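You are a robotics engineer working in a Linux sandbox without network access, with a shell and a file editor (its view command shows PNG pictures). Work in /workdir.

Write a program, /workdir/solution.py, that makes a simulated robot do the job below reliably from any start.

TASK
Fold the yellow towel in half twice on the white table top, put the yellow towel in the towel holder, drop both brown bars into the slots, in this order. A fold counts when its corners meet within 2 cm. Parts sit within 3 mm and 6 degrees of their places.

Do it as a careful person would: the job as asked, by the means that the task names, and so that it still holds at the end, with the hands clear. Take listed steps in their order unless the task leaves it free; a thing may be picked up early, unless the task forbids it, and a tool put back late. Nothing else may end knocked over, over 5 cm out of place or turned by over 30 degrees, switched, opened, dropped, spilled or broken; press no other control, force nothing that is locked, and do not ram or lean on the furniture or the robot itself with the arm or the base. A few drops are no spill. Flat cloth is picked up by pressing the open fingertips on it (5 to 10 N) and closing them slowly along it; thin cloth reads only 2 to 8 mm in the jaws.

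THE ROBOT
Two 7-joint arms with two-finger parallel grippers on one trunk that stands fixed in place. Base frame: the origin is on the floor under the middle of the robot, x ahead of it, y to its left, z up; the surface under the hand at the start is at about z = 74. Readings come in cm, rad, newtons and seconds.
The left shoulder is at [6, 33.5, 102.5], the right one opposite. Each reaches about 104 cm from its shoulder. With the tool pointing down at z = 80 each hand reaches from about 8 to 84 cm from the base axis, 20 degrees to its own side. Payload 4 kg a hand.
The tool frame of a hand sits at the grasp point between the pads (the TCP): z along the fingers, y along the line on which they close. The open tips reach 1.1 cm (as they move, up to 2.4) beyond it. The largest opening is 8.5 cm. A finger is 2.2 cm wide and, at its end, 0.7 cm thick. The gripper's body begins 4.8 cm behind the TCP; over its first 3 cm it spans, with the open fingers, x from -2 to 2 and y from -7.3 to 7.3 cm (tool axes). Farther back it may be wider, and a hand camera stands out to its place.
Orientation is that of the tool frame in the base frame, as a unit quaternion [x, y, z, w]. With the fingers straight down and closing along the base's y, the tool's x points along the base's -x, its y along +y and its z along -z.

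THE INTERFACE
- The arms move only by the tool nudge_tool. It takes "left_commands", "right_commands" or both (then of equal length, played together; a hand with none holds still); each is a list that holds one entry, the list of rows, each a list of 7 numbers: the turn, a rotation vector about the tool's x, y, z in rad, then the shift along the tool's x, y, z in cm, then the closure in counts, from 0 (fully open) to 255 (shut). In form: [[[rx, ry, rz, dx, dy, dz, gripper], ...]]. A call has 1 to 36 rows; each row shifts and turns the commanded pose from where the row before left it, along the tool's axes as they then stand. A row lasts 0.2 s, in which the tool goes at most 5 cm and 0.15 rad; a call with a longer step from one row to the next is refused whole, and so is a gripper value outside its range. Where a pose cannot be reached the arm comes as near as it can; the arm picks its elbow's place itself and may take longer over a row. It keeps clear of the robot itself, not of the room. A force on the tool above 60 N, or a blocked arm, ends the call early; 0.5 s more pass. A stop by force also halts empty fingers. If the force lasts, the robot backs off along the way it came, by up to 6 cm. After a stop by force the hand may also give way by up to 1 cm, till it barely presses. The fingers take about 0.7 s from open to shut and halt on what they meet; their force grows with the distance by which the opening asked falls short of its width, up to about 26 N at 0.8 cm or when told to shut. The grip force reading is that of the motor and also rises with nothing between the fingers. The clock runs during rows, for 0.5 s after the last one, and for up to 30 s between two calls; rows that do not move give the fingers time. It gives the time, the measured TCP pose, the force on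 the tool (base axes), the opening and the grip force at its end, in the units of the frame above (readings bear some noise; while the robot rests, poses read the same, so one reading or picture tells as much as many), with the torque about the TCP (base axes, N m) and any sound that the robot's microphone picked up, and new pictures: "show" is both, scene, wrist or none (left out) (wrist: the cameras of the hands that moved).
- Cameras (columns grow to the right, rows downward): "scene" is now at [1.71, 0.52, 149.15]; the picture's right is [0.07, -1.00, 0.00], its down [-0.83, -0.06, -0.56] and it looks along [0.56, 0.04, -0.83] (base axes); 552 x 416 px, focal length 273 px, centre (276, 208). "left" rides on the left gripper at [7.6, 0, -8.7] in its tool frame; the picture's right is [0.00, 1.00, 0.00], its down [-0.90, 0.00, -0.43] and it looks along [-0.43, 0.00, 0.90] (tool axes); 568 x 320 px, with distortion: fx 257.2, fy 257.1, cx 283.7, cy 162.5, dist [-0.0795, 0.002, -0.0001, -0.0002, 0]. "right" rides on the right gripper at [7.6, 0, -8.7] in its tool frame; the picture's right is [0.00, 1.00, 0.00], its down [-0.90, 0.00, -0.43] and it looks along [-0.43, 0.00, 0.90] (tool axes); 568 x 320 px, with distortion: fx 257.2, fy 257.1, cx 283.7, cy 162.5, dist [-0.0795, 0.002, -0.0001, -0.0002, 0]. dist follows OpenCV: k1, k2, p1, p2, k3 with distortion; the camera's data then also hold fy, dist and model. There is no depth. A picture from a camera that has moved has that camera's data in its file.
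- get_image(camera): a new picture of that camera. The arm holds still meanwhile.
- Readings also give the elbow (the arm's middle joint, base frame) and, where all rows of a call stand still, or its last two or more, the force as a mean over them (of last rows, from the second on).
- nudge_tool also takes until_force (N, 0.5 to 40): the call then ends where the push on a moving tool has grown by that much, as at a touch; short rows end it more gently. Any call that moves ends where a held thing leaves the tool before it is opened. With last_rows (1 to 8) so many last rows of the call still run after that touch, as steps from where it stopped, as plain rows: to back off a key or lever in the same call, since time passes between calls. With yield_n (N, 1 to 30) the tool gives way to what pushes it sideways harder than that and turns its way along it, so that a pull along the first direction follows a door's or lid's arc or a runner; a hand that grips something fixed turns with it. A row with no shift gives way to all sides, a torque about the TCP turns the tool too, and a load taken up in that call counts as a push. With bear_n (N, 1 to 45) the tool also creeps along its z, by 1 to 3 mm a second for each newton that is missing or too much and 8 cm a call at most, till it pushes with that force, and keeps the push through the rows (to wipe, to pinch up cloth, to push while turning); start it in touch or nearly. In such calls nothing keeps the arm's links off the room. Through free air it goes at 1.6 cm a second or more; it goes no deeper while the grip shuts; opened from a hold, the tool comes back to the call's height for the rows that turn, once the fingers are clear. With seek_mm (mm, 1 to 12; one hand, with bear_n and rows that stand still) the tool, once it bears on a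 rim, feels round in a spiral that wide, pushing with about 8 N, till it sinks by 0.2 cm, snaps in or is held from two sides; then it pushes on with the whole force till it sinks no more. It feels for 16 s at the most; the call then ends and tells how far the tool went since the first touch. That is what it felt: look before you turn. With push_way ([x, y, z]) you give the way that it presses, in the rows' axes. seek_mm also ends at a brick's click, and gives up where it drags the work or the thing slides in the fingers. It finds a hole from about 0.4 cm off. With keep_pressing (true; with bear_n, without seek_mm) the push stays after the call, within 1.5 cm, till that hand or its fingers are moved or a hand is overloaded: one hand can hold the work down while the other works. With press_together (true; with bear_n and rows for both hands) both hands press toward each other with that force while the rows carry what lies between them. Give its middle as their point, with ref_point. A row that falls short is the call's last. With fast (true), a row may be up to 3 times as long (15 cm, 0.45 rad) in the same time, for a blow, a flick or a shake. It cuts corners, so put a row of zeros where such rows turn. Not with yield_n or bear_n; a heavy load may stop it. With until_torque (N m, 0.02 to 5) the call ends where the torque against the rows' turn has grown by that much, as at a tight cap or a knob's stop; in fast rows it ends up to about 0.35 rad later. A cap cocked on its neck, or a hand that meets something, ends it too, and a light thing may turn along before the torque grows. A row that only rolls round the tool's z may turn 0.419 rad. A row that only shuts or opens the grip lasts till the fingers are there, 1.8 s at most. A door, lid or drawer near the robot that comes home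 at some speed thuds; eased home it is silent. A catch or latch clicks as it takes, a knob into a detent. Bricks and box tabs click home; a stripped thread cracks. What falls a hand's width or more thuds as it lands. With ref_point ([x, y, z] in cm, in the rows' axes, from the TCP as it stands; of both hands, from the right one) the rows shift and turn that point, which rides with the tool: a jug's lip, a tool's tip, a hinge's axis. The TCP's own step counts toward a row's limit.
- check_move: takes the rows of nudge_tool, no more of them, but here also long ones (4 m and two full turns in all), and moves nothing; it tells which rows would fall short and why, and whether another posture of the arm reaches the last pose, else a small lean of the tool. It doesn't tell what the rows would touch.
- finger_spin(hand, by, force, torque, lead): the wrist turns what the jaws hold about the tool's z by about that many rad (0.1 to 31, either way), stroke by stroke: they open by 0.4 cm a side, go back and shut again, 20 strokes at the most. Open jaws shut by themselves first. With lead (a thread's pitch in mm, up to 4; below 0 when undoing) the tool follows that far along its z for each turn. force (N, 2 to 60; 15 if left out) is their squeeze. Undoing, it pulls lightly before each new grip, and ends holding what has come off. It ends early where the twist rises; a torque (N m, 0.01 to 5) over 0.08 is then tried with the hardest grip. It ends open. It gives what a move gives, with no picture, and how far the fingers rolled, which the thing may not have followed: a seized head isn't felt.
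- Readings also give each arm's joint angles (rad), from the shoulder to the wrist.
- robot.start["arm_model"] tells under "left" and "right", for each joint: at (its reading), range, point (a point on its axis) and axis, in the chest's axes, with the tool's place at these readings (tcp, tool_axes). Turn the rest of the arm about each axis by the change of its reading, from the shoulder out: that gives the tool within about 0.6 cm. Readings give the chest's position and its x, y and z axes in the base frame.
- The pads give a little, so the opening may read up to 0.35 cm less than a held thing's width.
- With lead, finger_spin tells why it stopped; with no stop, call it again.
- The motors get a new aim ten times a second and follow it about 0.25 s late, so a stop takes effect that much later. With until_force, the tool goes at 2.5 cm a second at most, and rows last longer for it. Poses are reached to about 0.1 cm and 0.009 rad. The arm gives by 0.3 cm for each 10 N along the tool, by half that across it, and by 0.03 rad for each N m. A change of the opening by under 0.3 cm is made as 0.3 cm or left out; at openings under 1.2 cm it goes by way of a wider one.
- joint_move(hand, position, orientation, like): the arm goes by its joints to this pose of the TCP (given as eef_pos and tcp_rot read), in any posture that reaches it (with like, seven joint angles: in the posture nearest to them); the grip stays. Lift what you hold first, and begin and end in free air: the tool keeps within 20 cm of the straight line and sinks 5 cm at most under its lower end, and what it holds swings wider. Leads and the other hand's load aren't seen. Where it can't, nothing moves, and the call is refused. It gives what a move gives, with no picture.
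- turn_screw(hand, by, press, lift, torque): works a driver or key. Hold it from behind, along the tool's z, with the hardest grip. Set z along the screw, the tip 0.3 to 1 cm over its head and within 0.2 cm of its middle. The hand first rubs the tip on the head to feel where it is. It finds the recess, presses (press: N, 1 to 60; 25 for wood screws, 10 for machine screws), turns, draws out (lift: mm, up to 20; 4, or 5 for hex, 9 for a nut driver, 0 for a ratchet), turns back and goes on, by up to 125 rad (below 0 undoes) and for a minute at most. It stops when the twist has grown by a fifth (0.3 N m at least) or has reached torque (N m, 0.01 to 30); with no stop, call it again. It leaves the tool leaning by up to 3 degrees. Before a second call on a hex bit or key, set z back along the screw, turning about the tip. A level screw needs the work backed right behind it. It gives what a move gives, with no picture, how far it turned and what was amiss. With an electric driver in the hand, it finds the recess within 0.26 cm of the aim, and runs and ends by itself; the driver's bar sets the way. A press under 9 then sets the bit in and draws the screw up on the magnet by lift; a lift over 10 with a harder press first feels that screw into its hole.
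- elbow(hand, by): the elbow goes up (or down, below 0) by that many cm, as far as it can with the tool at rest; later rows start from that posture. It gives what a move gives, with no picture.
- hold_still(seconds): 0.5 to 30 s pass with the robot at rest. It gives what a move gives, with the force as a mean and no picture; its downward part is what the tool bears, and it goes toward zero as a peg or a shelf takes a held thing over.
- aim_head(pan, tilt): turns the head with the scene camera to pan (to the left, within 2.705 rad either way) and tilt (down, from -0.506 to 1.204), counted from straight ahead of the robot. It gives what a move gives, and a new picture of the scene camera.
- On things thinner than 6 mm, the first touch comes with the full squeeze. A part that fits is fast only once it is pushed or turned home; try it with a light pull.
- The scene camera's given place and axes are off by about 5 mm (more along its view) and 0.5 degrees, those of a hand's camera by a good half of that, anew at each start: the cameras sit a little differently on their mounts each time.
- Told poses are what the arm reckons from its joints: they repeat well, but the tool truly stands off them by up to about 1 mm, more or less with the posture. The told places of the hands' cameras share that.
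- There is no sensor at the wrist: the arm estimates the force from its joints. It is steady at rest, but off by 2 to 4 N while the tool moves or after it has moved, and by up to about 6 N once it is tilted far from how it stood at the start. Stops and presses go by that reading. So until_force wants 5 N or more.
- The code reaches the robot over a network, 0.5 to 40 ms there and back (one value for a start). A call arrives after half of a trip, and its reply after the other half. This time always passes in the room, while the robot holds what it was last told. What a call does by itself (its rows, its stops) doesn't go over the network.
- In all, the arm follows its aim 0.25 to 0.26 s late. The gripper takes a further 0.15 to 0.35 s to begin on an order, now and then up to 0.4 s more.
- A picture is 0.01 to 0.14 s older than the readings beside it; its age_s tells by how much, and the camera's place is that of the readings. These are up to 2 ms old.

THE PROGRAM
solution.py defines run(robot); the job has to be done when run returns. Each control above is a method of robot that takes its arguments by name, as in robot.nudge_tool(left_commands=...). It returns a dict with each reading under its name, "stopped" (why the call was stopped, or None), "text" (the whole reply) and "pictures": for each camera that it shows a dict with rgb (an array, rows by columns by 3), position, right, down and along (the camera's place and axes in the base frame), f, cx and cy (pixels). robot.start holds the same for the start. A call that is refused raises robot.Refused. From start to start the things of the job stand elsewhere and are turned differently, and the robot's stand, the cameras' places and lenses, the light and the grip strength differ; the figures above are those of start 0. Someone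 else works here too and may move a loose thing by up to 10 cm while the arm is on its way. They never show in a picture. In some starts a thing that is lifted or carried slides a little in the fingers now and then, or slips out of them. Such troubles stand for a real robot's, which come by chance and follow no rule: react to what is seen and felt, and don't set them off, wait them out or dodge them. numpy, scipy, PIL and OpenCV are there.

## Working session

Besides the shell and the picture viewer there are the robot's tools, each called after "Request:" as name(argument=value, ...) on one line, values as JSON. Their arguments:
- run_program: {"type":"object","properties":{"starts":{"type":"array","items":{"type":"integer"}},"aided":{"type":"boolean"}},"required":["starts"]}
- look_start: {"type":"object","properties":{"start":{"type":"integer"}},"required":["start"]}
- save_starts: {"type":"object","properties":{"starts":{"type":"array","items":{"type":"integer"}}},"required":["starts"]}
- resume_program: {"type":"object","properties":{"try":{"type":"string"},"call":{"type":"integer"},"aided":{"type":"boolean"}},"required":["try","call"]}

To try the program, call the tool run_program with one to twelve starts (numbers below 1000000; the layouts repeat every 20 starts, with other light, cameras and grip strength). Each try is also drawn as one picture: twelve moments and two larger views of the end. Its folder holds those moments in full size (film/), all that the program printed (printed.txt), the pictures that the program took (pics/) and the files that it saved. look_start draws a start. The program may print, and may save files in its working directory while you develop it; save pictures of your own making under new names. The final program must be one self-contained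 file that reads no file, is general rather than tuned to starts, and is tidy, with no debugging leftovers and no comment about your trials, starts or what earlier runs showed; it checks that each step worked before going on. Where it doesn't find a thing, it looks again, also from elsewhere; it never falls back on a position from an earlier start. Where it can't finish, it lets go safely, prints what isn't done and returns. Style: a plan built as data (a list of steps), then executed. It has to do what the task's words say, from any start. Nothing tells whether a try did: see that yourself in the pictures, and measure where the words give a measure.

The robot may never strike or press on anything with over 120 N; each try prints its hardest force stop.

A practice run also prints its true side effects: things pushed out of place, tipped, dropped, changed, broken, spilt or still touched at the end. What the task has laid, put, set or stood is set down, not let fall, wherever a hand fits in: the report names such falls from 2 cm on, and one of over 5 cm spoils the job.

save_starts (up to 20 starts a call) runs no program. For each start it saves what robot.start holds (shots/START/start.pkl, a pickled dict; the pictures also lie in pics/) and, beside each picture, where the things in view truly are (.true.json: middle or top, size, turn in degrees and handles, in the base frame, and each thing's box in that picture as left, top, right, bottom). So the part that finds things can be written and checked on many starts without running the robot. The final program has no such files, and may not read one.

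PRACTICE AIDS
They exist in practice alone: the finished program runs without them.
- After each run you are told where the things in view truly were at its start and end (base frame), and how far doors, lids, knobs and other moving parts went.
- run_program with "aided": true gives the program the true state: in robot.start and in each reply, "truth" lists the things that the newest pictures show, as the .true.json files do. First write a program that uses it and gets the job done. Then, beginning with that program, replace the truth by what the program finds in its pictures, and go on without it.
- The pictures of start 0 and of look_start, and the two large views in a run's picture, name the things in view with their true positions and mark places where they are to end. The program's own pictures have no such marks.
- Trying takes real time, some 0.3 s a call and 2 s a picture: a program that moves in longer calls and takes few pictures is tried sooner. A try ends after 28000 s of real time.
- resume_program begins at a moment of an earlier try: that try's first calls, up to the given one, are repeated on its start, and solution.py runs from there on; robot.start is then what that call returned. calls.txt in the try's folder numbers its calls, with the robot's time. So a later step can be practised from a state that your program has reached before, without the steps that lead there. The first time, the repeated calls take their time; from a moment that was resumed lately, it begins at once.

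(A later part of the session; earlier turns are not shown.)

View /workdir/v/a.png

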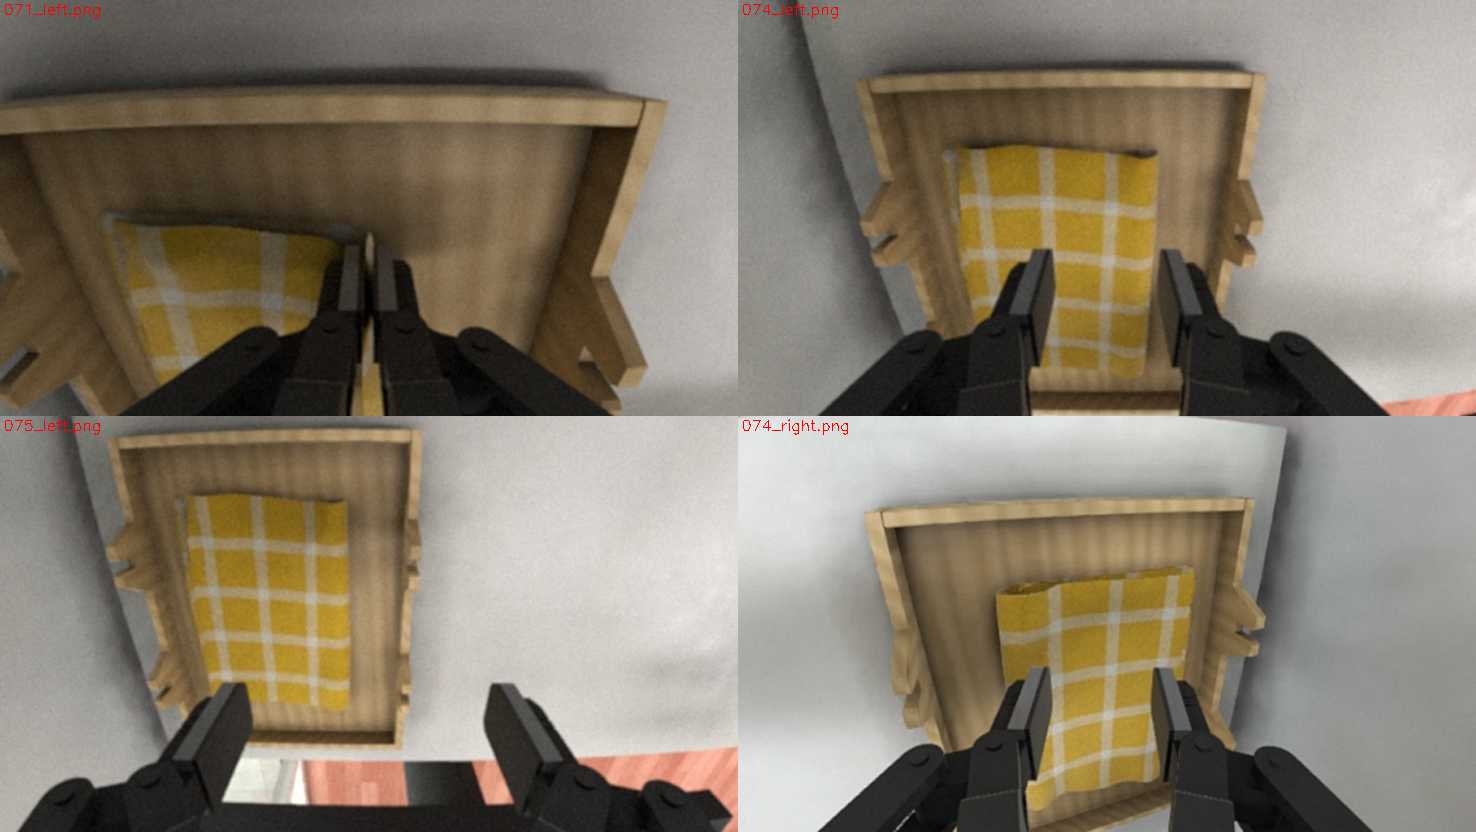

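```bash
cd /workdir && ls && cat lib0.py kin.py lib1.py lib3.py lib4.py
```

```text
camlib.py
col.py
dry.py
exp.py
f1.py
fitik.py
kin.py
lg.py
lg2.py
lg3.py
lib0.py
lib1.py
lib2.py
lib3.py
lib4.py
lib5.py
lib6.py
mock.py
mont.py
pics
runs
seg.py
shots
solution.py
start0
truthlib.py
v
import numpy as np, cv2, pickle
from scipy.spatial.transform import Rotation as Rot, Slerp
DOWN = np.array([[-1.,0,0],[0,1,0],[0,0,-1]])
Z=np.array([0,0,1.])
LOG=open('log.txt','w')
def log(*a): print(*a,file=LOG,flush=True)
def Rz(a): return Rot.from_rotvec([0,0,a]).as_matrix()
def Rv(v): return Rot.from_rotvec(v).as_matrix()
def U(v): v=np.array(v,float); return v/np.linalg.norm(v)
def G(gap): return float(np.clip(255*(1-gap/8.5),0,255))
def tcp(tip,R): return tip-R[:,2]*2.4
def up(p,z): return np.array([p[0],p[1],z],float)
def towel(r):
    for t in r.get('truth',[]):
        if t['name']=='yellow towel': return t
def thing(r,n): return [t for t in r.get('truth',[]) if t['name']==n and 'centre' in t]
class Bot:
    def __init__(s, robot):
        s.r=robot; s.last=robot.start
    def pose(s,h):
        return np.array(s.last[h+'_eef_pos'],float), Rot.from_quat(s.last[h+'_tcp_rot']).as_matrix()
    def rows(s,h,wps):
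        p,R=s.pose(h); out=[]
        for (q,Q,g) in wps:
            out.append(list(Rot.from_matrix(R.T@Q).as_rotvec())+list(R.T@(q-p))+[g])
            p,R=q,Q
        return [[float(x) for x in r] for r in out]
    def line(s,h,q,Q,n,g):
        p,R=s.pose(h); rv=Rot.from_matrix(R.T@Q).as_rotvec()
        return [(p+(q-p)*t, R@Rv(rv*t), g) for t in np.linspace(0,1,n+1)[1:]]
    def move(s,step=4.0,**kw):
        T={h:kw.pop(h) for h in('left','right') if h in kw}
        n=1
        for h,(q,Q,g) in T.items():
            p,R=s.pose(h)
            n=max(n,int(np.ceil(np.linalg.norm(np.array(q)-p)/step)),int(np.ceil(Rot.from_matrix(R.T@Q).magnitude()/0.14)))
        return s.path({h:s.line(h,np.array(q,float),Q,n,g) for h,(q,Q,g) in T.items()},**kw)
    def path(s,W,**kw):
        n=len(next(iter(W.values())))
        for i in range(0,n,36):
            a={h+'_commands':[s.rows(h,w[i:i+36])] for h,w in W.items()}
            s.last=s.r.nudge_tool(**a,**kw)
            for l in s.last['text'].split('\n'):
                if 'out of reach' in l: log('    ',l)
            if s.last['stopped']: log('    stopped',s.last['stopped'],s.last['left_joint angles'],s.last['right_joint angles']); break
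        return s.last
def hold(b,gs,**kw):
    a={h+'_commands':[[[0,0,0,0,0,0,float(x)] for x in g]] for h,g in gs.items()}
    b.last=b.r.nudge_tool(**a,**kw); return b.last
def rep(b,tag,hs=('left','right')):
    r=b.last; t=towel(r)
    log(tag,'t',r['t'],*[f"{h[0]}:{r[h+'_eef_pos']} Fz{r[h+'_force'][2]} gap{r[h+'_finger_gap']} gf{r[h+'_grasp_force']} el{np.round(r[h+'_elbow']).astype(int)}" for h in hs])
    if t and r.get('pictures'): log('    own',t['own_corners'],'top',t['top_z'],'open',t['lies_open'])
    if r['stopped']: log('    STOP',r['stopped'][:70])
def pinch(b,T,gap,force=7):
    b.move(**{h:(up(p,81),R,G(gap)) for h,(p,R) in T.items()})
    b.move(**{h:(up(p,76.9),R,G(gap)) for h,(p,R) in T.items()},step=2)
    hold(b,{h:[G(gap)]*10 for h in T},bear_n=force); rep(b,'bear',T)
    hold(b,{h:list(np.linspace(G(gap),G(1.0),9)[1:])+[255]*2 for h in T},bear_n=force,show='both'); rep(b,'closed',T)
SH={'left':np.array([6,33.5,102.5]),'right':np.array([6,-33.5,102.5])}
def lean(h,tip,R,axis=None,lim=71.0):
    w=tip-33.35*R[:,2]-SH[h]
    if np.linalg.norm(w)<=lim: return R
    ax=U(np.cross(R[:,2],w))
    if axis is not None: ax=axis*np.sign(axis@ax)
    for a in np.radians(np.arange(0,60,0.25)):
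        Q=Rv(ax*a)@R
        if np.linalg.norm(tip-33.35*Q[:,2]-SH[h])<=lim: break
    return Q
def tipof(b,h):
    p,R=b.pose(h); return p+2.4*R[:,2]
def D(a): return np.array([np.cos(a),np.sin(a),0])
def pinch(b,T,gap,force=7):
    b.move(**{h:(tcp(up(p,79),R),R,G(gap)) for h,(p,R) in T.items()})
    b.move(**{h:(tcp(up(p,74.6),R),R,G(gap)) for h,(p,R) in T.items()},step=2)
    hold(b,{h:[G(gap)]*10 for h in T},bear_n=force)
    hold(b,{h:list(np.linspace(G(gap),G(1.0),7)[1:])+[255]*2 for h in T},bear_n=force,show='both'); rep(b,'closed',T)
from scipy.optimize import least_squares
class Arm:
    def __init__(s,m):
        s.at=np.array(m['at']); s.rng=np.array(m['range']); o=np.array([0,0,102.49])
        s.pt=np.array(m['point'])+o; s.ax=np.array([U(a) for a in m['axis']]); s.tcp=np.array(m['tcp'])+o
        s.R=np.array(m['tool_axes']).T
    def fk(s,q):
        R=np.eye(3); t=np.zeros(3); pts=[]
        for a,p,d in zip(s.ax,s.pt,np.array(q)-s.at):
            pts.append(R@p+t)
            Q=cv2.Rodrigues(a*d)[0]; t=R@(p-Q@p)+t; R=R@Q
        return R@s.tcp+t,R@s.R,pts
    def swivel(s,q):
        P=s.fk(q)[2]; a=U(P[5]-P[1]); e=P[3]-P[1]; l=U(np.cross(Z,a)); u=np.cross(a,l)
        return np.arctan2(e@l,e@u)
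    def ik(s,p,R,sw,q0):
        def f(q):
            t,Q,_=s.fk(q)
            return np.r_[t-p,30*cv2.Rodrigues(Q.T@R)[0].ravel(),10*(s.swivel(q)-sw)]
        r=least_squares(f,np.clip(q0,s.rng[:,0]+.02,s.rng[:,1]-.02),bounds=(s.rng[:,0]+.01,s.rng[:,1]-.01))
        return r.x,r.cost
def pair(c,ang,half,z,yaws,tilt=0,d=None):
    out={}
    for h,s in(('left',1),('right',-1)):
        tip=up(c+s*half*D(ang),z); R=Rz(ang+yaws[h])@DOWN
        if tilt: R=Rv(np.cross(Z,d)*tilt)@R
        R=lean(h,tip,R); out[h]=(tcp(tip,R),R,255)
    return out
def go(b,P,**kw):
    W={h:[] for h in P[0]}
    cur={h:b.pose(h) for h in W}
    for p in P:
        n=1
        for h in W: n=max(n,int(np.ceil(np.linalg.norm(p[h][0]-cur[h][0])/3)),int(np.ceil(Rot.from_matrix(cur[h][1].T@p[h][1]).magnitude()/0.12)))
        for h in W:
            rv=Rot.from_matrix(cur[h][1].T@p[h][1]).as_rotvec()
            for t in np.linspace(0,1,n+1)[1:]: W[h].append((cur[h][0]+(p[h][0]-cur[h][0])*t,cur[h][1]@Rv(rv*t),p[h][2]))
            cur[h]=p[h][:2]
    b.path(W,**kw)

lin=lambda n:np.linspace(0,1,n+1)[1:]
def grab(b,c,ang,half,yaws,gap,force=7):
    T={}
    for h,s in(('left',1),('right',-1)):
        tip=up(c+s*half*D(ang),74.2); R=Rz(ang+yaws[h])@DOWN
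        T[h]=(tip,lean(h,tip,R,R[:,1]))
    b.move(**{h:(tcp(up(p,84),R),R,G(gap)) for h,(p,R) in T.items()})
    pinch(b,T,gap,force)
def jm(b,A,h,p,R,sw,q7):
    q0=np.array(b.last[h+'_joint angles']); q0[6]=q7
    q,c=A[h].ik(np.array(p,float),R,np.radians(sw),q0)
    b.last=b.r.joint_move(hand=h,position=[float(x) for x in p],orientation=[float(x) for x in Rot.from_matrix(R).as_quat()],like=[float(x) for x in q])
def rep(b,tag,hs=('left','right')):
    r=b.last; t=towel(r)
    s=' '.join(f"{h[0]}:{np.round(tipof(b,h),1)} g{r[h+'_finger_gap']} ey{r[h+'_elbow'][1]:.0f}" for h in hs)
    if t and r.get('pictures'):
        c=np.array(t['own_corners']); s+=' | %s d%s top%s'%(c[0],str(np.round(c[[3,2,1]]-c[0],1).tolist()).replace(' ',''),t['top_z'])
    log(tag,s)
    if r['stopped']: log('    STOP',r['stopped'][:70])
def carry(b,c,ang,half,yaws,L,c1,ang1,d,floor,zc,tag,prof,tilt0=0,tilt1=15,rel=3.5,zend=1.2):
    go(b,[pair(c,ang,half,74.2+(zc-74.2)*t,yaws) for t in lin(12)],show='wrist'); rep(b,tag+'lift')
    prof=np.array(prof+[(L-zend,prof[-1][1]+(L-zend-prof[-1][0])*1.05)])
    e=c1+d*(L/2-zend); s=e-d*prof[-1,1]; t0,t1=np.radians([tilt0,tilt1])
    top=floor+L-prof[0,0]
    go(b,[pair(c+(s-c)*(1-np.cos(np.pi*t))/2,ang+(ang1-ang)*(1-np.cos(np.pi*t))/2,half,zc,yaws,t0*t,d) for t in lin(20)]+
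         [pair(s,ang1,half,zc+(top-zc)*t,yaws,t0,d) for t in lin(4)],show='wrist'); rep(b,tag+'over')
    P=[]
    for t in lin(24):
        x=t*prof[-1,1]; dz=np.interp(x,prof[:,1],prof[:,0])
        P.append(pair(s+d*x,ang1,half,floor+L-dz,yaws,t0+(t1-t0)*max(0,2*t-1),d))
    go(b,P,show='wrist'); rep(b,tag+'laid')
    hold(b,{h:[G(rel/2),G(rel)] for h in yaws})
    b.move(**{h:(b.pose(h)[0]+Z*9,b.pose(h)[1],G(rel)) for h in yaws},step=1.5,show='both'); rep(b,tag+'up')
def grip(c,ang,S,z,tilt=0,d=None):
    out={}
    for h,(off,yaw,vee) in S.items():
        tip=up(c+off*D(ang),z); R=Rv(np.cross(Z,D(ang))*np.radians(vee))@Rz(ang+np.radians(yaw))@DOWN
        if tilt: R=Rv(np.cross(Z,d)*np.radians(tilt))@R
        R=lean(h,tip,R); out[h]=(tcp(tip,R),R,255)
    return out
def press(b,hs,gs,force,shift=None,**kw):
    R=b.pose(list(hs)[-1])[1]
    if shift is None: return hold(b,{h:gs for h in hs},bear_n=force,**kw)
    return rawrows(b,{h:[(s,g) for s,g in zip(shift,gs)] for h in hs},bear_n=force,**kw)
def pinch3(b,c,ang,S,gap,force=7,drift=None):
    P=lambda z:{h:(p,R,G(gap)) for h,(p,R,_) in grip(c,ang,S,z).items()}
    b.move(**P(84)); b.move(**P(74.6),step=2)
    press(b,S,[G(gap)]*8,force)
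    if drift is None: press(b,S,list(np.linspace(G(gap),G(1.0),int(gap*1.5)+1)[1:])+[255]*2,force,show='scene')
    else:
        n=int((gap-1.3)/0.35); gs=list(np.linspace(gap,1.3,n+1)[1:])+[0,0,0,0]; dd=[0]+[(gap-1.3)/n/2]*n+[0.3,0.1,0]
        press(b,S,[G(g) for g in gs],force,[drift*x for x in dd],show='scene')
    rep(b,'closed',S)
def lift3(b,c,ang,S,zc,c1,ang1,tag):
    go(b,[grip(c,ang,S,74.2+(zc-74.2)*t) for t in lin(10)],show='both'); rep(b,tag+'lift',S)
    e=lambda t:(1-np.cos(np.pi*t))/2
    go(b,[grip(c+(c1-c)*e(t),ang+(ang1-ang)*e(t),S,zc) for t in lin(16)])
def lay3(b,e,ang,S,d,L,floor,t0,t1,zend,drag,tag,again=False):
    run=(L-zend)*1.05; s=e-d*(run+drag); top=floor+L+0.8
    pre=[grip(s,ang,S,top,t0,d)]*2
    P=[grip(s+d*run*t,ang,S,top+(floor+zend-top)*t,t0+(t1-t0)*t,d) for t in lin(16)]
    P+=[grip(e-d*drag*(1-t),ang,S,floor+zend,t1,d) for t in lin(int(drag))]
    go(b,pre+P,show='scene'); rep(b,tag+str((t0,t1,zend,drag)).replace(' ',''),S)
    if again: go(b,[grip(e+(s-e)*t*t,ang,S,floor+zend+(top+1-floor-zend)*t,t1*(1-t),d) for t in lin(10)])
def let_go(b,S,tag,rel=3.5):
    hold(b,{h:[G(rel/2),G(rel)] for h in S})
    b.move(**{h:(b.pose(h)[0]+Z*10-b.pose(h)[1][:,2]*2,b.pose(h)[1],G(rel)) for h in S},step=1.5,show='both'); rep(b,tag+'up',S)
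def tuck(b,target=-35):
    q=b.last['left_joint angles']; s=np.degrees(A['left'].swivel(q))
    if not target+8<s<-2: return
    P=A['left'].fk(q)[2]; a=U(P[5]-P[1]); e=P[3]-P[1]; r=np.linalg.norm(e-a*(e@a))*np.hypot(a[0],a[1])
    try: b.last=b.r.elbow(hand='left',by=float(r*(np.cos(np.radians(target))-np.cos(np.radians(s)))))
    except Exception as ex: log('    elbow refused',ex)
    log('    tuck %.0f -> %.0f'%(s,np.degrees(A['left'].swivel(b.last['left_joint angles']))))
def vertical(b,h): return [float(x) for x in b.pose(h)[1].T@-Z]
def pinch4(b,c,ang,S,gap,force=7):
    P=lambda z:{h:(p,R,G(gap)) for h,(p,R,_) in grip(c,ang,S,z).items()}
    b.move(**P(86),show='wrist'); b.move(**P(75.0),step=2,show='wrist')
    press(b,S,[G(gap)]*8,force)
    press(b,S,list(np.linspace(G(gap),G(1.0),int(gap*1.2)+1)[1:])+[255],force,show='wrist')
    rep(b,'closed',S)
def lift4(b,c,ang,S,zc,tag):
    go(b,[grip(c,ang,S,74.2+(zc-74.2)*t) for t in lin(10)],show='wrist'); rep(b,tag+'lift',S)
def swing(b,c,ang,c1,ang1,S,zc,tilt,d,parts=1):
    e=lambda t:(1-np.cos(np.pi*t))/2
    for k in range(parts):
        if parts>1: tuck(b)
        go(b,[grip(c+(c1-c)*u,ang+(ang1-ang)*u,S,zc,tilt*u,d) for u in (k+e(lin(16//parts+2)))/parts])
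def laypath(e,d,L,floor,zend,drag,lead):
    pts=[(0,L+2.2),(lead,L-0.8),(lead+(L-0.8-zend)*1.05,zend)]
    if drag: pts.append((pts[-1][0]+drag,zend))
    pts=np.array(pts); run=pts[-1,0]
    xs=np.unique(np.r_[np.linspace(0,run,int(run/0.9)),pts[:,0]])
    return [(up(e-d*(run-x),floor+np.interp(x,pts[:,0],pts[:,1])),x/run) for x in xs]
def lay4(b,c,ang,zc,e,ang1,S,d,L,floor,zend,drag,tag,t0=0,t1=10,lead=4.5,parts=1):
    P=laypath(e,d,L,floor,zend,drag,lead)
    swing(b,c,ang,P[0][0],ang1,S,zc,t0,d,parts); rep(b,tag+'over',S)
    go(b,[grip(P[0][0],ang1,S,zc+(P[0][0][2]-zc)*t,t0,d) for t in lin(4)]+[grip(p,ang1,S,p[2],t0+(t1-t0)*t,d) for p,t in P],show='wrist'); rep(b,tag+'laid',S)
def rise(b,S,tag,rel,show='wrist'):
    b.move(**{h:(b.pose(h)[0]+Z*10,b.pose(h)[1],G(rel)) for h in S},step=1.5,show=show); rep(b,tag+'up',S)
def spread(b,S,d,gap,pull,floor):
    b.move(**{h:(b.pose(h)[0]+Z*(floor+0.7-tipof(b,h)[2]),b.pose(h)[1],255) for h in S},step=0.5)
    press(b,S,[255]*5,5)
    n=int(gap/0.4); gs=list(np.linspace(1.3,gap,n))+[gap]*6
    press(b,S,[G(g) for g in gs],5,[d*0,d*0.3]+[d*(gap-1.3)/2/(n-1)]*(n-1)+[d*pull/5]*5,show='wrist'); rep(b,'spread',S)
def view(b,T,show='wrist'):
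    W={}
    for h,(p,yaw) in T.items():
        R=lean(h,np.array(p,float),Rz(np.radians(yaw))@DOWN); W[h]=(tcp(np.array(p,float),R),R,0)
    b.move(**W,show=show)
```

```bash
cd /workdir && cat lib2.py lib5.py lib6.py exp.py
```

```text
A={}
def rep(b,tag,hs=('left','right')):
    r=b.last; t=towel(r)
    s=' '.join(f"{h[0]}:{np.round(tipof(b,h),1)} g{r[h+'_finger_gap']} e{r[h+'_elbow'][1]:.0f}/{np.degrees(A[h].swivel(r[h+'_joint angles'])):.0f}" for h in hs)
    if t and r.get('pictures'):
        c=np.array(t['own_corners']); d=np.linalg.norm(c[:,None]-c[None],axis=2).max()
        s+=' | %s d%s M%.1f top%s'%(c[0],str(np.round(c[[3,2,1]]-c[0],1).tolist()).replace(' ',''),d,t['top_z'])
    log(tag,s)
    if r['stopped']: log('    STOP',r['stopped'][:70])
    HIST.append((tag,{k:v for k,v in r.items() if k not in('pictures','text')}))
    pickle.dump(HIST,open('hist.pkl','wb'))
HIST=[]
def rawrows(b,W,**kw):
    a={}
    for h,w in W.items():
        R=b.pose(h)[1]; a[h+'_commands']=[[[0,0,0]+[float(x) for x in R.T@np.array(d,float)]+[float(g)] for d,g in w]]
    b.last=b.r.nudge_tool(**a,**kw); return b.last
def pinch2(b,T,gap,force,drift=None,show='scene'):
    b.move(**{h:(tcp(up(p,82),R),R,G(gap)) for h,(p,R) in T.items()})
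    b.move(**{h:(tcp(up(p,74.9+abs(R[2,1])*gap/2),R),R,G(gap)) for h,(p,R) in T.items()},step=2)
    hold(b,{h:[G(gap)]*10 for h in T},bear_n=force)
    if drift is None:
        hold(b,{h:list(np.linspace(G(gap),G(1.0),7)[1:])+[255]*2 for h in T},bear_n=force,show=show)
    else:
        n=int((gap-1.3)/0.35); gs=list(np.linspace(gap,1.3,n+1)[1:])+[0,0,0,0]
        dd=[0]+[(gap-1.3)/n/2]*n+[0.3,0.1,0]
        rawrows(b,{h:[(drift[h]*x,G(g)) for x,g in zip(dd,gs)] for h in T},bear_n=force,show=show)
    rep(b,'closed',T)
def hands(c,ang,half,yaws,tilt=None):
    T={}
    for h,s in(('left',1),('right',-1)):
        tip=up(c+s*half*D(ang),74.2); R=Rz(ang+yaws[h])@DOWN
        if tilt is not None: R=Rv(tilt)@R
        T[h]=(tip,lean(h,tip,R,R[:,1]))
    return T
def mid(b): return (tipof(b,'left')+tipof(b,'right'))/2
def carry2(b,c,ang,half,yaws,L,e,ang1,d,floor,zc,tag,prof,tilt0=0,tilt1=15,zend=1.2,fix=False):
    go(b,[pair(c,ang,half,74.2+(zc-74.2)*t,yaws) for t in lin(12)],show='scene'); rep(b,tag+'lift')
    prof=np.array(prof+[(L-zend,prof[-1][1]+(L-zend-prof[-1][0])*1.05)])
    s=e-d*prof[-1,1]; t0,t1=np.radians([tilt0,tilt1]); top=floor+L-prof[0,0]
    go(b,[pair(c+(s-c)*(1-np.cos(np.pi*t))/2,ang+(ang1-ang)*(1-np.cos(np.pi*t))/2,half,zc,yaws,t0*t,d) for t in lin(18)]+
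         [pair(s,ang1,half,zc+(top-zc)*t,yaws,t0,d) for t in lin(4)]); rep(b,tag+'over')
    P=[]
    for t in lin(20):
        x=t*prof[-1,1]; dz=np.interp(x,prof[:,1],prof[:,0])
        P.append(pair(s+d*x,ang1,half,floor+L-dz,yaws,t0+(t1-t0)*max(0,2*t-1),d))
    go(b,P,show='scene'); rep(b,tag+'laid')
def release(b,tag,rel=3.5,d=None,sweep=0):
    hs=('left','right')
    if d is None: hold(b,{h:[G(rel/2),G(rel)] for h in hs})
    else:
        n=int(rel/0.7); rawrows(b,{h:[(d*0,G(rel/n))]+[(d*rel/2/n,G(min(rel,rel*(i+2)/n))) for i in range(n)]+[(d*sweep/5,G(rel))]*5 for h in hs})
    b.move(**{h:(b.pose(h)[0]+Z*10,b.pose(h)[1],G(rel)) for h in hs},step=1.5,show='both'); rep(b,tag+'up')
def spine(b):
    t=towel(b.last); c=np.array(t['corners']); i=np.argsort(c[:,1]); a,e=c[i[:2]][np.argsort(c[i[:2],0])]
    log('outline',c[:,:2].tolist())
    return (a+e)/2,np.arctan2(*(e-a)[[1,0]]),np.linalg.norm(c[i[2:]].mean(0)-(a+e)/2)
def depth(g): return 2.4-5.715*(1-np.sqrt(1-(g/11.43-0.1045)**2))
def level(c,ang,S,z):
    out={}
    for h,(off,yaw,vee) in S.items():
        tip=up(c+off*D(ang),z); R=Rz(ang+np.radians(yaw))@DOWN; out[h]=(tip,lean(h,tip,R,R[:,1]))
    return out
def pinch5(b,c,ang,S,gap,force=7):
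    P=lambda z:{h:(p-R[:,2]*depth(gap),R,G(gap)) for h,(p,R) in level(c,ang,S,z).items()}
    b.move(**P(84)); b.move(**P(75.0),step=2)
    press(b,S,[G(gap)]*8,force)
    press(b,S,list(np.linspace(G(gap),G(1.0),int(gap*1.2)+1)[1:])+[255],force,show='wrist')
    rep(b,'closed',S)
def edgepose(P,R,n,g,h):
    Q=Rv(np.cross(-Z,n)*np.arcsin(h/(g+0.7)))@R; j=Q[:,1]*np.sign(Q[:,1]@n)
    return P-j*g/2-Q[:,2]*depth(g),Q
def edge(b,m,ang,S,n,inner,h,force=7):
    g0=inner+0.9; T=level(m+n*inner,ang,S,74.2)
    P=lambda z:{k:(*edgepose(up(p,z),R,n,g0,h),G(g0)) for k,(p,R) in T.items()}
    b.move(**P(84)); b.move(**P(75.3),step=2,show='wrist')
    press(b,S,[G(g0)]*8,force); rep(b,'bear',S)
    gs=list(np.linspace(g0,1.3,int((g0-1.3)/0.33)+1)); W={}
    for k,(p,R) in T.items():
        off=b.pose(k)[0]-edgepose(p,R,n,g0,h)[0]
        W[k]=[(*edgepose(p+off,R,n,a,h),G(g)) for a,g in zip(gs+[1.0,1.0,1.0],gs[1:]+[0,0,0,0])]
    b.path(W,bear_n=force,show='wrist'); rep(b,'closed',S)
def elbow_up(b):
    s0=np.degrees(A['left'].swivel(b.last['left_joint angles']))
    try: b.last=b.r.elbow(hand='left',by=15)
    except Exception as ex: log('    elbow refused',ex)
    log('    elbow %.0f -> %.0f'%(s0,np.degrees(A['left'].swivel(b.last['left_joint angles']))))
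def lay5(b,c,ang,zc,e,ang1,S,d,L,floor,zend,drag,tag,t0=0,t1=10,lead=4.5,elb=False):
    P=laypath(e,d,L,floor,zend,drag,lead)
    swing(b,c,ang,P[0][0],ang1,S,zc,t0,d); rep(b,tag+'over',S)
    if elb: elbow_up(b)
    go(b,[grip(P[0][0],ang1,S,zc+(P[0][0][2]-zc)*t,t0,d) for t in lin(4)]+[grip(p,ang1,S,p[2],t0+(t1-t0)*t,d) for p,t in P],show='wrist'); rep(b,tag+'laid',S)
def seat(b,h,tip,yaw,sw):
    tip=np.array(tip,float); R=lean(h,tip,Rz(np.radians(yaw))@DOWN); s=1 if h=='left' else -1
    az=np.arctan2(*(tip-SH[h])[[1,0]]); q0=np.array([-az,0.8,0,1.2,0,1.1,s*np.pi-np.radians(yaw)+az])
    q0[6]=np.clip(q0[6],-3,3)
    q,c=A[h].ik(tcp(tip,R),R,np.radians(sw),q0)
    b.last=b.r.joint_move(hand=h,position=[float(x) for x in tcp(tip,R)],orientation=[float(x) for x in Rot.from_matrix(R).as_quat()],like=[float(x) for x in q])
def grip2(c,ang,S,z,tilts,d):
    return {h:grip(c,ang,{h:S[h]},z,t,d)[h] for h,t in zip(('left','right'),tilts)}
def lay6(b,c,ang,zc,e,S,d,L,floor,zend,drag,tag,t0,t1,lead):
    P=laypath(e,d,L,floor,zend,drag,lead); s=P[0][0]; m=c+(s-c)*0.4; t0=np.array(t0); t1=np.array(t1)
    ease=lambda t:(1-np.cos(np.pi*t))/2
    go(b,[grip2(c+(m-c)*ease(t),ang*(1-t),S,zc,t0*t,d) for t in lin(12)]); rep(b,tag+'mid',S); elbow_up(b)
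    go(b,[grip2(m+(s-m)*ease(t),0,S,zc,t0,d) for t in lin(14)]); rep(b,tag+'over',S)
    go(b,[grip2(s,0,S,zc+(s[2]-zc)*t,t0,d) for t in lin(4)]+[grip2(p,0,S,p[2],t0+(t1-t0)*t*t,d) for p,t in P],show='wrist'); rep(b,tag+'laid',S)
LAY={(60.0,-1.5):0,(43.3,-4.2):1,(40.0,-1.5):2,(60.8,4.1):3,(45.0,-6.5):4,(50.0,3.5):5,(50.0,-1.5):6,(53.7,-10.5):7,(49.3,-10.2):10,(55.0,3.5):12,(55.0,-1.2):14,(51.5,-7.7):19,(53.8,6.5):15,(55.0,-1.5):11}
VAR={0:(4.3,0.3),5:(4.3,0.45),7:(3.9,0.3),3:(3.9,0.45),1:(4.7,0.3),14:(4.7,0.45),
     12:(4.3,0.3),6:(4.3,0.45),10:(4.3,0.15),15:(4.3,0.6),11:(7.6,0.3),19:(7.6,0.45)}
def transport(b,v,side,way,goal,floor,tag,drag):
    t=towel(b.last); o=np.array(t['corners']); c=np.array(t['own_corners'])
    i=np.argsort(-side*o[:,1]); a,e=o[i[:2]][np.argsort(o[i[:2],0])]; ang=np.arctan2(*(e-a)[[1,0]]); n=D(ang+np.pi/2)*-side
    m=(a+e)/2; log('   width',np.round((c-m)@n,1))
    if np.ptp((c-m)@n)>5: raise StopIteration
    inner,h=v; d=D(np.pi/2)*way; S={'left':(8.8,180,0),'right':(-8.8,0,0)}
    edge(b,m,ang,S,n,inner,h)
    if min(b.last[k+'_finger_gap'] for k in S)<0.1: raise StopIteration
    m=m+n*(inner-0.5); lift4(b,m,ang,S,93,tag)
    used=3.75*(1+(inner>6))
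    if floor>74: lay6(b,m,ang,93,goal+d*(7.5-used),S,d,15-used,floor,0.8,drag,tag,(15,38),(0,20),3.5)
    else: lay5(b,m,ang,93,goal+d*(7.5-used),0,S,d,15-used,floor,0.8,drag,tag,t0=10,t1=10,lead=3.5)
    hold(b,{h:[G(2),G(4)] for h in S}); rise(b,S,tag,4)
def run(robot):
    try: job(robot)
    except StopIteration: log('gave up')
    except robot.Refused as ex: log('refused',ex)
def job(robot):
    b=Bot(robot); A.update({h:Arm(robot.start['arm_model'][h]) for h in('left','right')})
    t=towel(robot.start); H=np.array(thing(robot.start,'towel holder')[0]['centre']); k=LAY[tuple(t['centre'][:2])]; v=VAR[k]; log(v,H)
    c=np.array(t['own_corners']); m=c.mean(0); u=c[0]-c[1]+c[3]-c[2]; ang=np.arctan2(u[1],u[0])
    seat(b,'right',up(m+[-10,-17,0],95),-180,-30); seat(b,'left',up(m+[10,15,0],95),180,22); rep(b,'seat')
    S={'left':(13.1,180,0),'right':(-13.1,-180,0)}
    pinch5(b,m,ang,S,4.6); lift4(b,m,ang,S,98,'F1 ')
    W=up(H+[np.clip(50-H[0],-1.5,7),-30.5,0],74)
    lay5(b,m,ang,98,W+D(0)*8.6,np.pi/2,S,D(0),19.1,74,0.7,3.5,'F1 '); hold(b,{h:[G(1.8),G(3.5)] for h in S}); rise(b,S,'F1 ',3.5,'none')
    view(b,{'right':(up(W+[-4,-15,0],93),-60),'left':(up(W+[6,12,0],93),225)},'none')
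    seat(b,'left',up(W+[9,10,0],93),180,22)
    view(b,{'right':(up(W+[-10,-8,0],93),0),'left':(up(W+[9,8,0],93),180)}); rep(b,'seat')
    c=np.array(towel(b.last)['own_corners']); w=c[0]-c[1]; ang=np.arctan2(w[1],w[0])-np.pi/2; m=(c[0]+c[1])/2*0.6+(c[2]+c[3])/2*0.4+D(ang)*10.3
    S={'left':(8.6,180,0),'right':(-8.6,0,0)}; leg=1.875
    pinch5(b,m,ang,S,4.9); lift4(b,m,ang,S,92,'F2 ')
    W=up(W+[0,1.5,0],74)
    lay5(b,m,ang,92,W+D(-np.pi/2)*(7.5-leg),0,S,D(-np.pi/2),15-leg,74,0.7,3.5,'F2 '); hold(b,{h:[G(1.8),G(3.5)] for h in S}); rise(b,S,'F2 ',3.5)
    transport(b,v,-1,-1,W,74,'T1 ',2.5)
    transport(b,v,-1,1,W,74,'T2 ',2.5)
    transport(b,v,1,-1,up(H+[0,1,0],74),74.8,'T3 ',1.0)
    view(b,{'right':([45,H[1]-45,95],0),'left':(up(H+[5,-8,0],93),180)}); rep(b,'end')
```

```bash
cd /workdir && cat mock.py dry.py camlib.py truthlib.py col.py mont.py; ls runs | head -100
```

```text
import pickle,numpy as np,cv2
from scipy.spatial.transform import Rotation as Rot
from seg import Arm,jac,track,sd,links
class Mock:
    class Refused(Exception): pass
    def __init__(s,n,truth=None):
        s.start=pickle.load(open(f'/workdir/shots/{n}/start.pkl','rb')); s.A={h:Arm(s.start['arm_model'][h]) for h in('left','right')}
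        s.q={h:np.array(s.start[h+'_joint angles']) for h in s.A}; s.g={h:8.5 for h in s.A}; s.t=0; s.truth=truth; s.reset()
        s.start.update(s.read())
    def reset(s): s.worst=dict(clear=99,ey=-99,lim=9,tilt=0)
    def watch(s):
        L=links(s.A['left'],s.q['left']); R=links(s.A['right'],s.q['right']); w=s.worst
        w['clear']=min(w['clear'],*[sd(*a,*b) for a in L[1:] for b in R[1:]]); w['ey']=max(w['ey'],L[0][1][1],L[1][1][1])
        for h in s.A:
            m=np.minimum(s.q[h]-s.A[h].rng[:,0],s.A[h].rng[:,1]-s.q[h])
            if m.min()<w['lim']: w['lim']=m.min(); w['joint']=h[0]+str(m.argmin()+1)
            w['tilt']=max(w['tilt'],np.degrees(np.arccos(min(1,-s.A[h].fk(s.q[h])[1][2,2]))))
    def read(s):
        r=dict(t=round(s.t,1),stopped=None,text='',pictures={'x':0},truth=s.truth)
        for h,A in s.A.items():
            p,R,P=A.fk(s.q[h]); r.update({h+'_eef_pos':p.tolist(),h+'_tcp_rot':Rot.from_matrix(R).as_quat().tolist(),h+'_force':[0,0,0],h+'_finger_gap':round(s.g[h],2),h+'_grasp_force':0,h+'_joint angles':s.q[h].tolist(),h+'_elbow':P[3].tolist()})
        return r
    def nudge_tool(s,left_commands=None,right_commands=None,**kw):
        C={h:c[0] for h,c in(('left',left_commands),('right',right_commands)) if c}
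        P={h:s.A[h].fk(s.q[h])[:2] for h in C}; n=len(next(iter(C.values()))); assert n<=36 and all(len(c)==n for c in C.values())
        for i in range(n):
            for h,c in C.items():
                r=np.array(c[i]); roll=abs(r[0])+abs(r[1])<1e-9
                if np.linalg.norm(r[:3])>(0.419 if roll else 0.15) or np.linalg.norm(r[3:6])>5 or not 0<=r[6]<=255: raise s.Refused(f'row {i+1} {r}')
                p,R=P[h]; P[h]=(p+R@r[3:6],R@Rot.from_rotvec(r[:3]).as_matrix()); s.q[h]=track(s.A[h],s.q[h],*P[h],n=1); s.g[h]=max(0.4,8.5*(1-r[6]/255))
            if i%2==0 or i==n-1: s.watch()
        s.t+=0.2*n+0.5; return s.read()
    def joint_move(s,hand,position,orientation,like=None):
        q=track(s.A[hand],like,np.array(position),Rot.from_quat(orientation).as_matrix(),n=2); q0=s.q[hand]
        for t in np.linspace(0,1,8): s.q[hand]=q0+(q-q0)*t; s.watch()
        s.t+=3; return s.read()
    def elbow(s,hand,by):
        A=s.A[hand]; p,R,_=A.fk(s.q[hand]); sw=A.swivel(s.q[hand]); s.q[hand]=A.ik(p,R,min(sw,0.14),s.q[hand])[0]; s.watch(); return s.read()
    def aim_head(s,**k): return s.read()
    def hold_still(s,**k): return s.read()
    def get_image(s,**k): return s.read()
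import sys,pickle,numpy as np,copy
from mock import Mock
from truthlib import truth
import solution as S
for n in map(int,sys.argv[1:]):
    T=truth(n); tw=copy.deepcopy(T['yellow towel'][0]); H=T['towel holder'][0]; M=Mock(n,[tw,H]); out=[]
    def rep(b,tag,hs=None):
        w=M.worst; sw=[np.degrees(M.A[h].swivel(M.q[h])) for h in M.A]
        if w['clear']<12 or w['ey']>H['centre'][1]+8 or w['lim']<0.15 or w['tilt']>32:
            out.append('%s[c%.0f ey%.0f %s:%.1f t%.0f sw%.0f]'%(tag.replace(' ',''),w['clear'],w['ey']-H['centre'][1],w.get('joint'),w['lim'],w['tilt'],sw[0]))
        M.reset(); m=(S.tipof(b,'left')+S.tipof(b,'right'))/2; x,y=m[:2]
        if tag=='F1 up': tw['own_corners']=[[x-19,y+15,74],[x-19,y-15,74]][::1]+[[x-19,y-15,74],[x-19,y+15,74]]
        elif tag.endswith('up'):
            s=-1 if tag=='T2 up' else 1
            tw['own_corners']=[[x-10.5,y+12*s,74]]*4; tw['corners']=[[x-10.5,y+12*s,74],[x+10.5,y+12*s,74],[x+10.5,y-3*s,74],[x-10.5,y-3*s,74]]
    S.rep=rep; S.log=lambda *a:(out.append(str(a)) if 'refused' in str(a) or 'gave' in str(a) else None); S.run(M); print(n,H['centre'][:2],*out)
import numpy as np, cv2, json
def load(p):
    c=json.load(open(p+'.json')); c['rgb']=cv2.imread(p+'.png')[:,:,::-1].copy()
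    for k in('position','right','down','along'): c[k]=np.array(c[k],float)
    return c
def project(c,P):
    P=np.asarray(P,float); d=P-c['position']
    z=d@c['along']; x=d@c['right']/z; y=d@c['down']/z
    if 'dist' in c:
        k1,k2,p1,p2,k3=c['dist']; r2=x*x+y*y; s=1+k1*r2+k2*r2**2+k3*r2**3
        x,y=x*s+2*p1*x*y+p2*(r2+2*x*x), y*s+p1*(r2+2*y*y)+2*p2*x*y
    return np.stack([c['f']*x+c['cx'],c.get('fy',c['f'])*y+c['cy']],-1)
def ray(c,uv):
    uv=np.asarray(uv,float).reshape(-1,1,2)
    K=np.array([[c['f'],0,c['cx']],[0,c.get('fy',c['f']),c['cy']],[0,0,1]])
    n=cv2.undistortPointsIter(uv,K,np.array(c.get('dist',np.zeros(5)),float),None,None,(3,30,1e-9)).reshape(-1,2)
    return n[:,:1]*c['right']+n[:,1:]*c['down']+c['along']
def back(c,uv,val,ax=2):
    r=ray(c,uv); return c['position']+r*((val-c['position'][ax])/r[:,ax])[:,None]
def rectify(c,o,u,v,nu,nv,res):
    a,b=np.meshgrid(np.arange(nu)*res,np.arange(nv)*res)
    P=np.array(o)+a[...,None]*np.array(u)+b[...,None]*np.array(v)
    m=project(c,P).astype(np.float32)
    return cv2.remap(c['rgb'],m[...,0],m[...,1],cv2.INTER_CUBIC)
import json,glob,numpy as np
def truth(s):
    T={}
    for f in sorted(glob.glob(f'shots/{s}/pics/*.true.json')):
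        j=json.load(open(f))
        for t in (j if isinstance(j,list) else j.get('things',[])):
            if 'centre' in t: T.setdefault(t['name'],{})[tuple(t['centre'])]=t
    return {k:list(v.values()) for k,v in T.items()}
import pickle,numpy as np,cv2
from camlib import *
from truthlib import truth
def white(c):
    im=c['rgb'].astype(np.float32)+4; L=np.log(im); a=L[...,0]-L[...,1]; b=L[...,1]-L[...,2]
    m=(abs(a)<0.2)&(abs(b)<0.25)&(im[...,1]>0.6*np.median(im[...,1]))&(im.max(2)<250)
    return np.median(im[m],0)
def feats(c,P):
    uv=project(c,P); ok=(uv[:,0]>1)&(uv[:,1]>1)&(uv[:,0]<c['rgb'].shape[1]-2)&(uv[:,1]<c['rgb'].shape[0]-2)
    if ok.sum()<20: return None
    uv=np.round(uv[ok]).astype(int); L=np.log((c['rgb'][uv[:,1],uv[:,0]].astype(float)+4)/white(c))
    return np.c_[L[:,0]-L[:,1],L[:,1]-L[:,2],L[:,1]]
rng=np.random.default_rng(0); R={}
def patch(c,ang,a,b,z):
    u=np.array([np.cos(ang),np.sin(ang),0]);v=np.array([-u[1],u[0],0]); t=rng.uniform(-1,1,(600,2))
    return np.array([c[0],c[1],z])+t[:,:1]*a*u+t[:,1:]*b*v
for s in range(20):
    r=pickle.load(open(f'shots/{s}/start.pkl','rb')); T=truth(s)
    for k,c in r['pictures'].items():
        kk='scene' if k=='scene' else 'wrist'
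        f=feats(c,patch(T['yellow towel'][0]['centre'],0,11,16,74.1))
        if f is not None:
            f=f[f[:,2]>-1]; f=f[f[:,1]>np.percentile(f[:,1],45)]; R.setdefault((kk,'towel'),[]).append(np.median(f,0))
        f=feats(c,patch(T['towel holder'][0]['centre'],0,11,8,74.8))
        if f is not None and (f[:,2]>-1.1).sum()>30: R.setdefault((kk,'holder'),[]).append(np.median(f[f[:,2]>-1.1],0))
        for b in T.get('holder bar',[]):
            f=feats(c,patch(b['centre'],np.radians(b['yaw']),10,0.8,75.5))
            if f is not None: f=f[f[:,0]>np.percentile(f[:,0],60)]; R.setdefault((kk,'bar'),[]).append(np.median(f,0))
for k,v in sorted(R.items()): v=np.array(v); print(k,len(v),'min',np.round(v.min(0),2),'p10',np.round(np.percentile(v,10,0),2),'med',np.round(np.median(v,0),2),'max',np.round(v.max(0),2))
import sys,cv2,numpy as np
out=sys.argv[1]; cols=int(sys.argv[2]); sc=float(sys.argv[3]); fs=sys.argv[4:]
ims=[]
for f in fs:
    im=cv2.imread(f); im=cv2.resize(im,None,fx=sc,fy=sc,interpolation=cv2.INTER_CUBIC if sc>1 else cv2.INTER_AREA)
    cv2.putText(im,f.split('/')[-1],(3,14),0,0.5,(0,0,255),1); ims.append(im)
h=max(i.shape[0] for i in ims); w=max(i.shape[1] for i in ims)
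rows=(len(ims)+cols-1)//cols
M=np.zeros((rows*h,cols*w,3),np.uint8)
for k,i in enumerate(ims): M[k//cols*h:k//cols*h+i.shape[0],k%cols*w:k%cols*w+i.shape[1]]=i
cv2.imwrite(out,M)
002_start0
003_start0
004_start11
004_start12
004_start5
004_start6
005_start11
005_start12
005_start5
005_start6
006_start0
006_start10
007_start5
008_start11
008_start4
008_start5
008_start6
009_start0
009_start1
009_start10
009_start12
009_start14
009_start19
009_start2
009_start3
009_start4
009_start5
009_start6
009_start7
010_start11
010_start12
010_start14
010_start15
010_start5
010_start6
011_start0
011_start1
011_start10
011_start11
011_start12
011_start14
011_start15
011_start19
011_start3
011_start5
011_start6
011_start7
012_start0
012_start1
012_start10
012_start11
012_start12
012_start14
012_start15
012_start19
012_start3
012_start5
012_start6
012_start7
013_start0
013_start1
013_start10
013_start11
013_start12
013_start14
013_start15
013_start19
013_start3
013_start5
013_start6
013_start7
```

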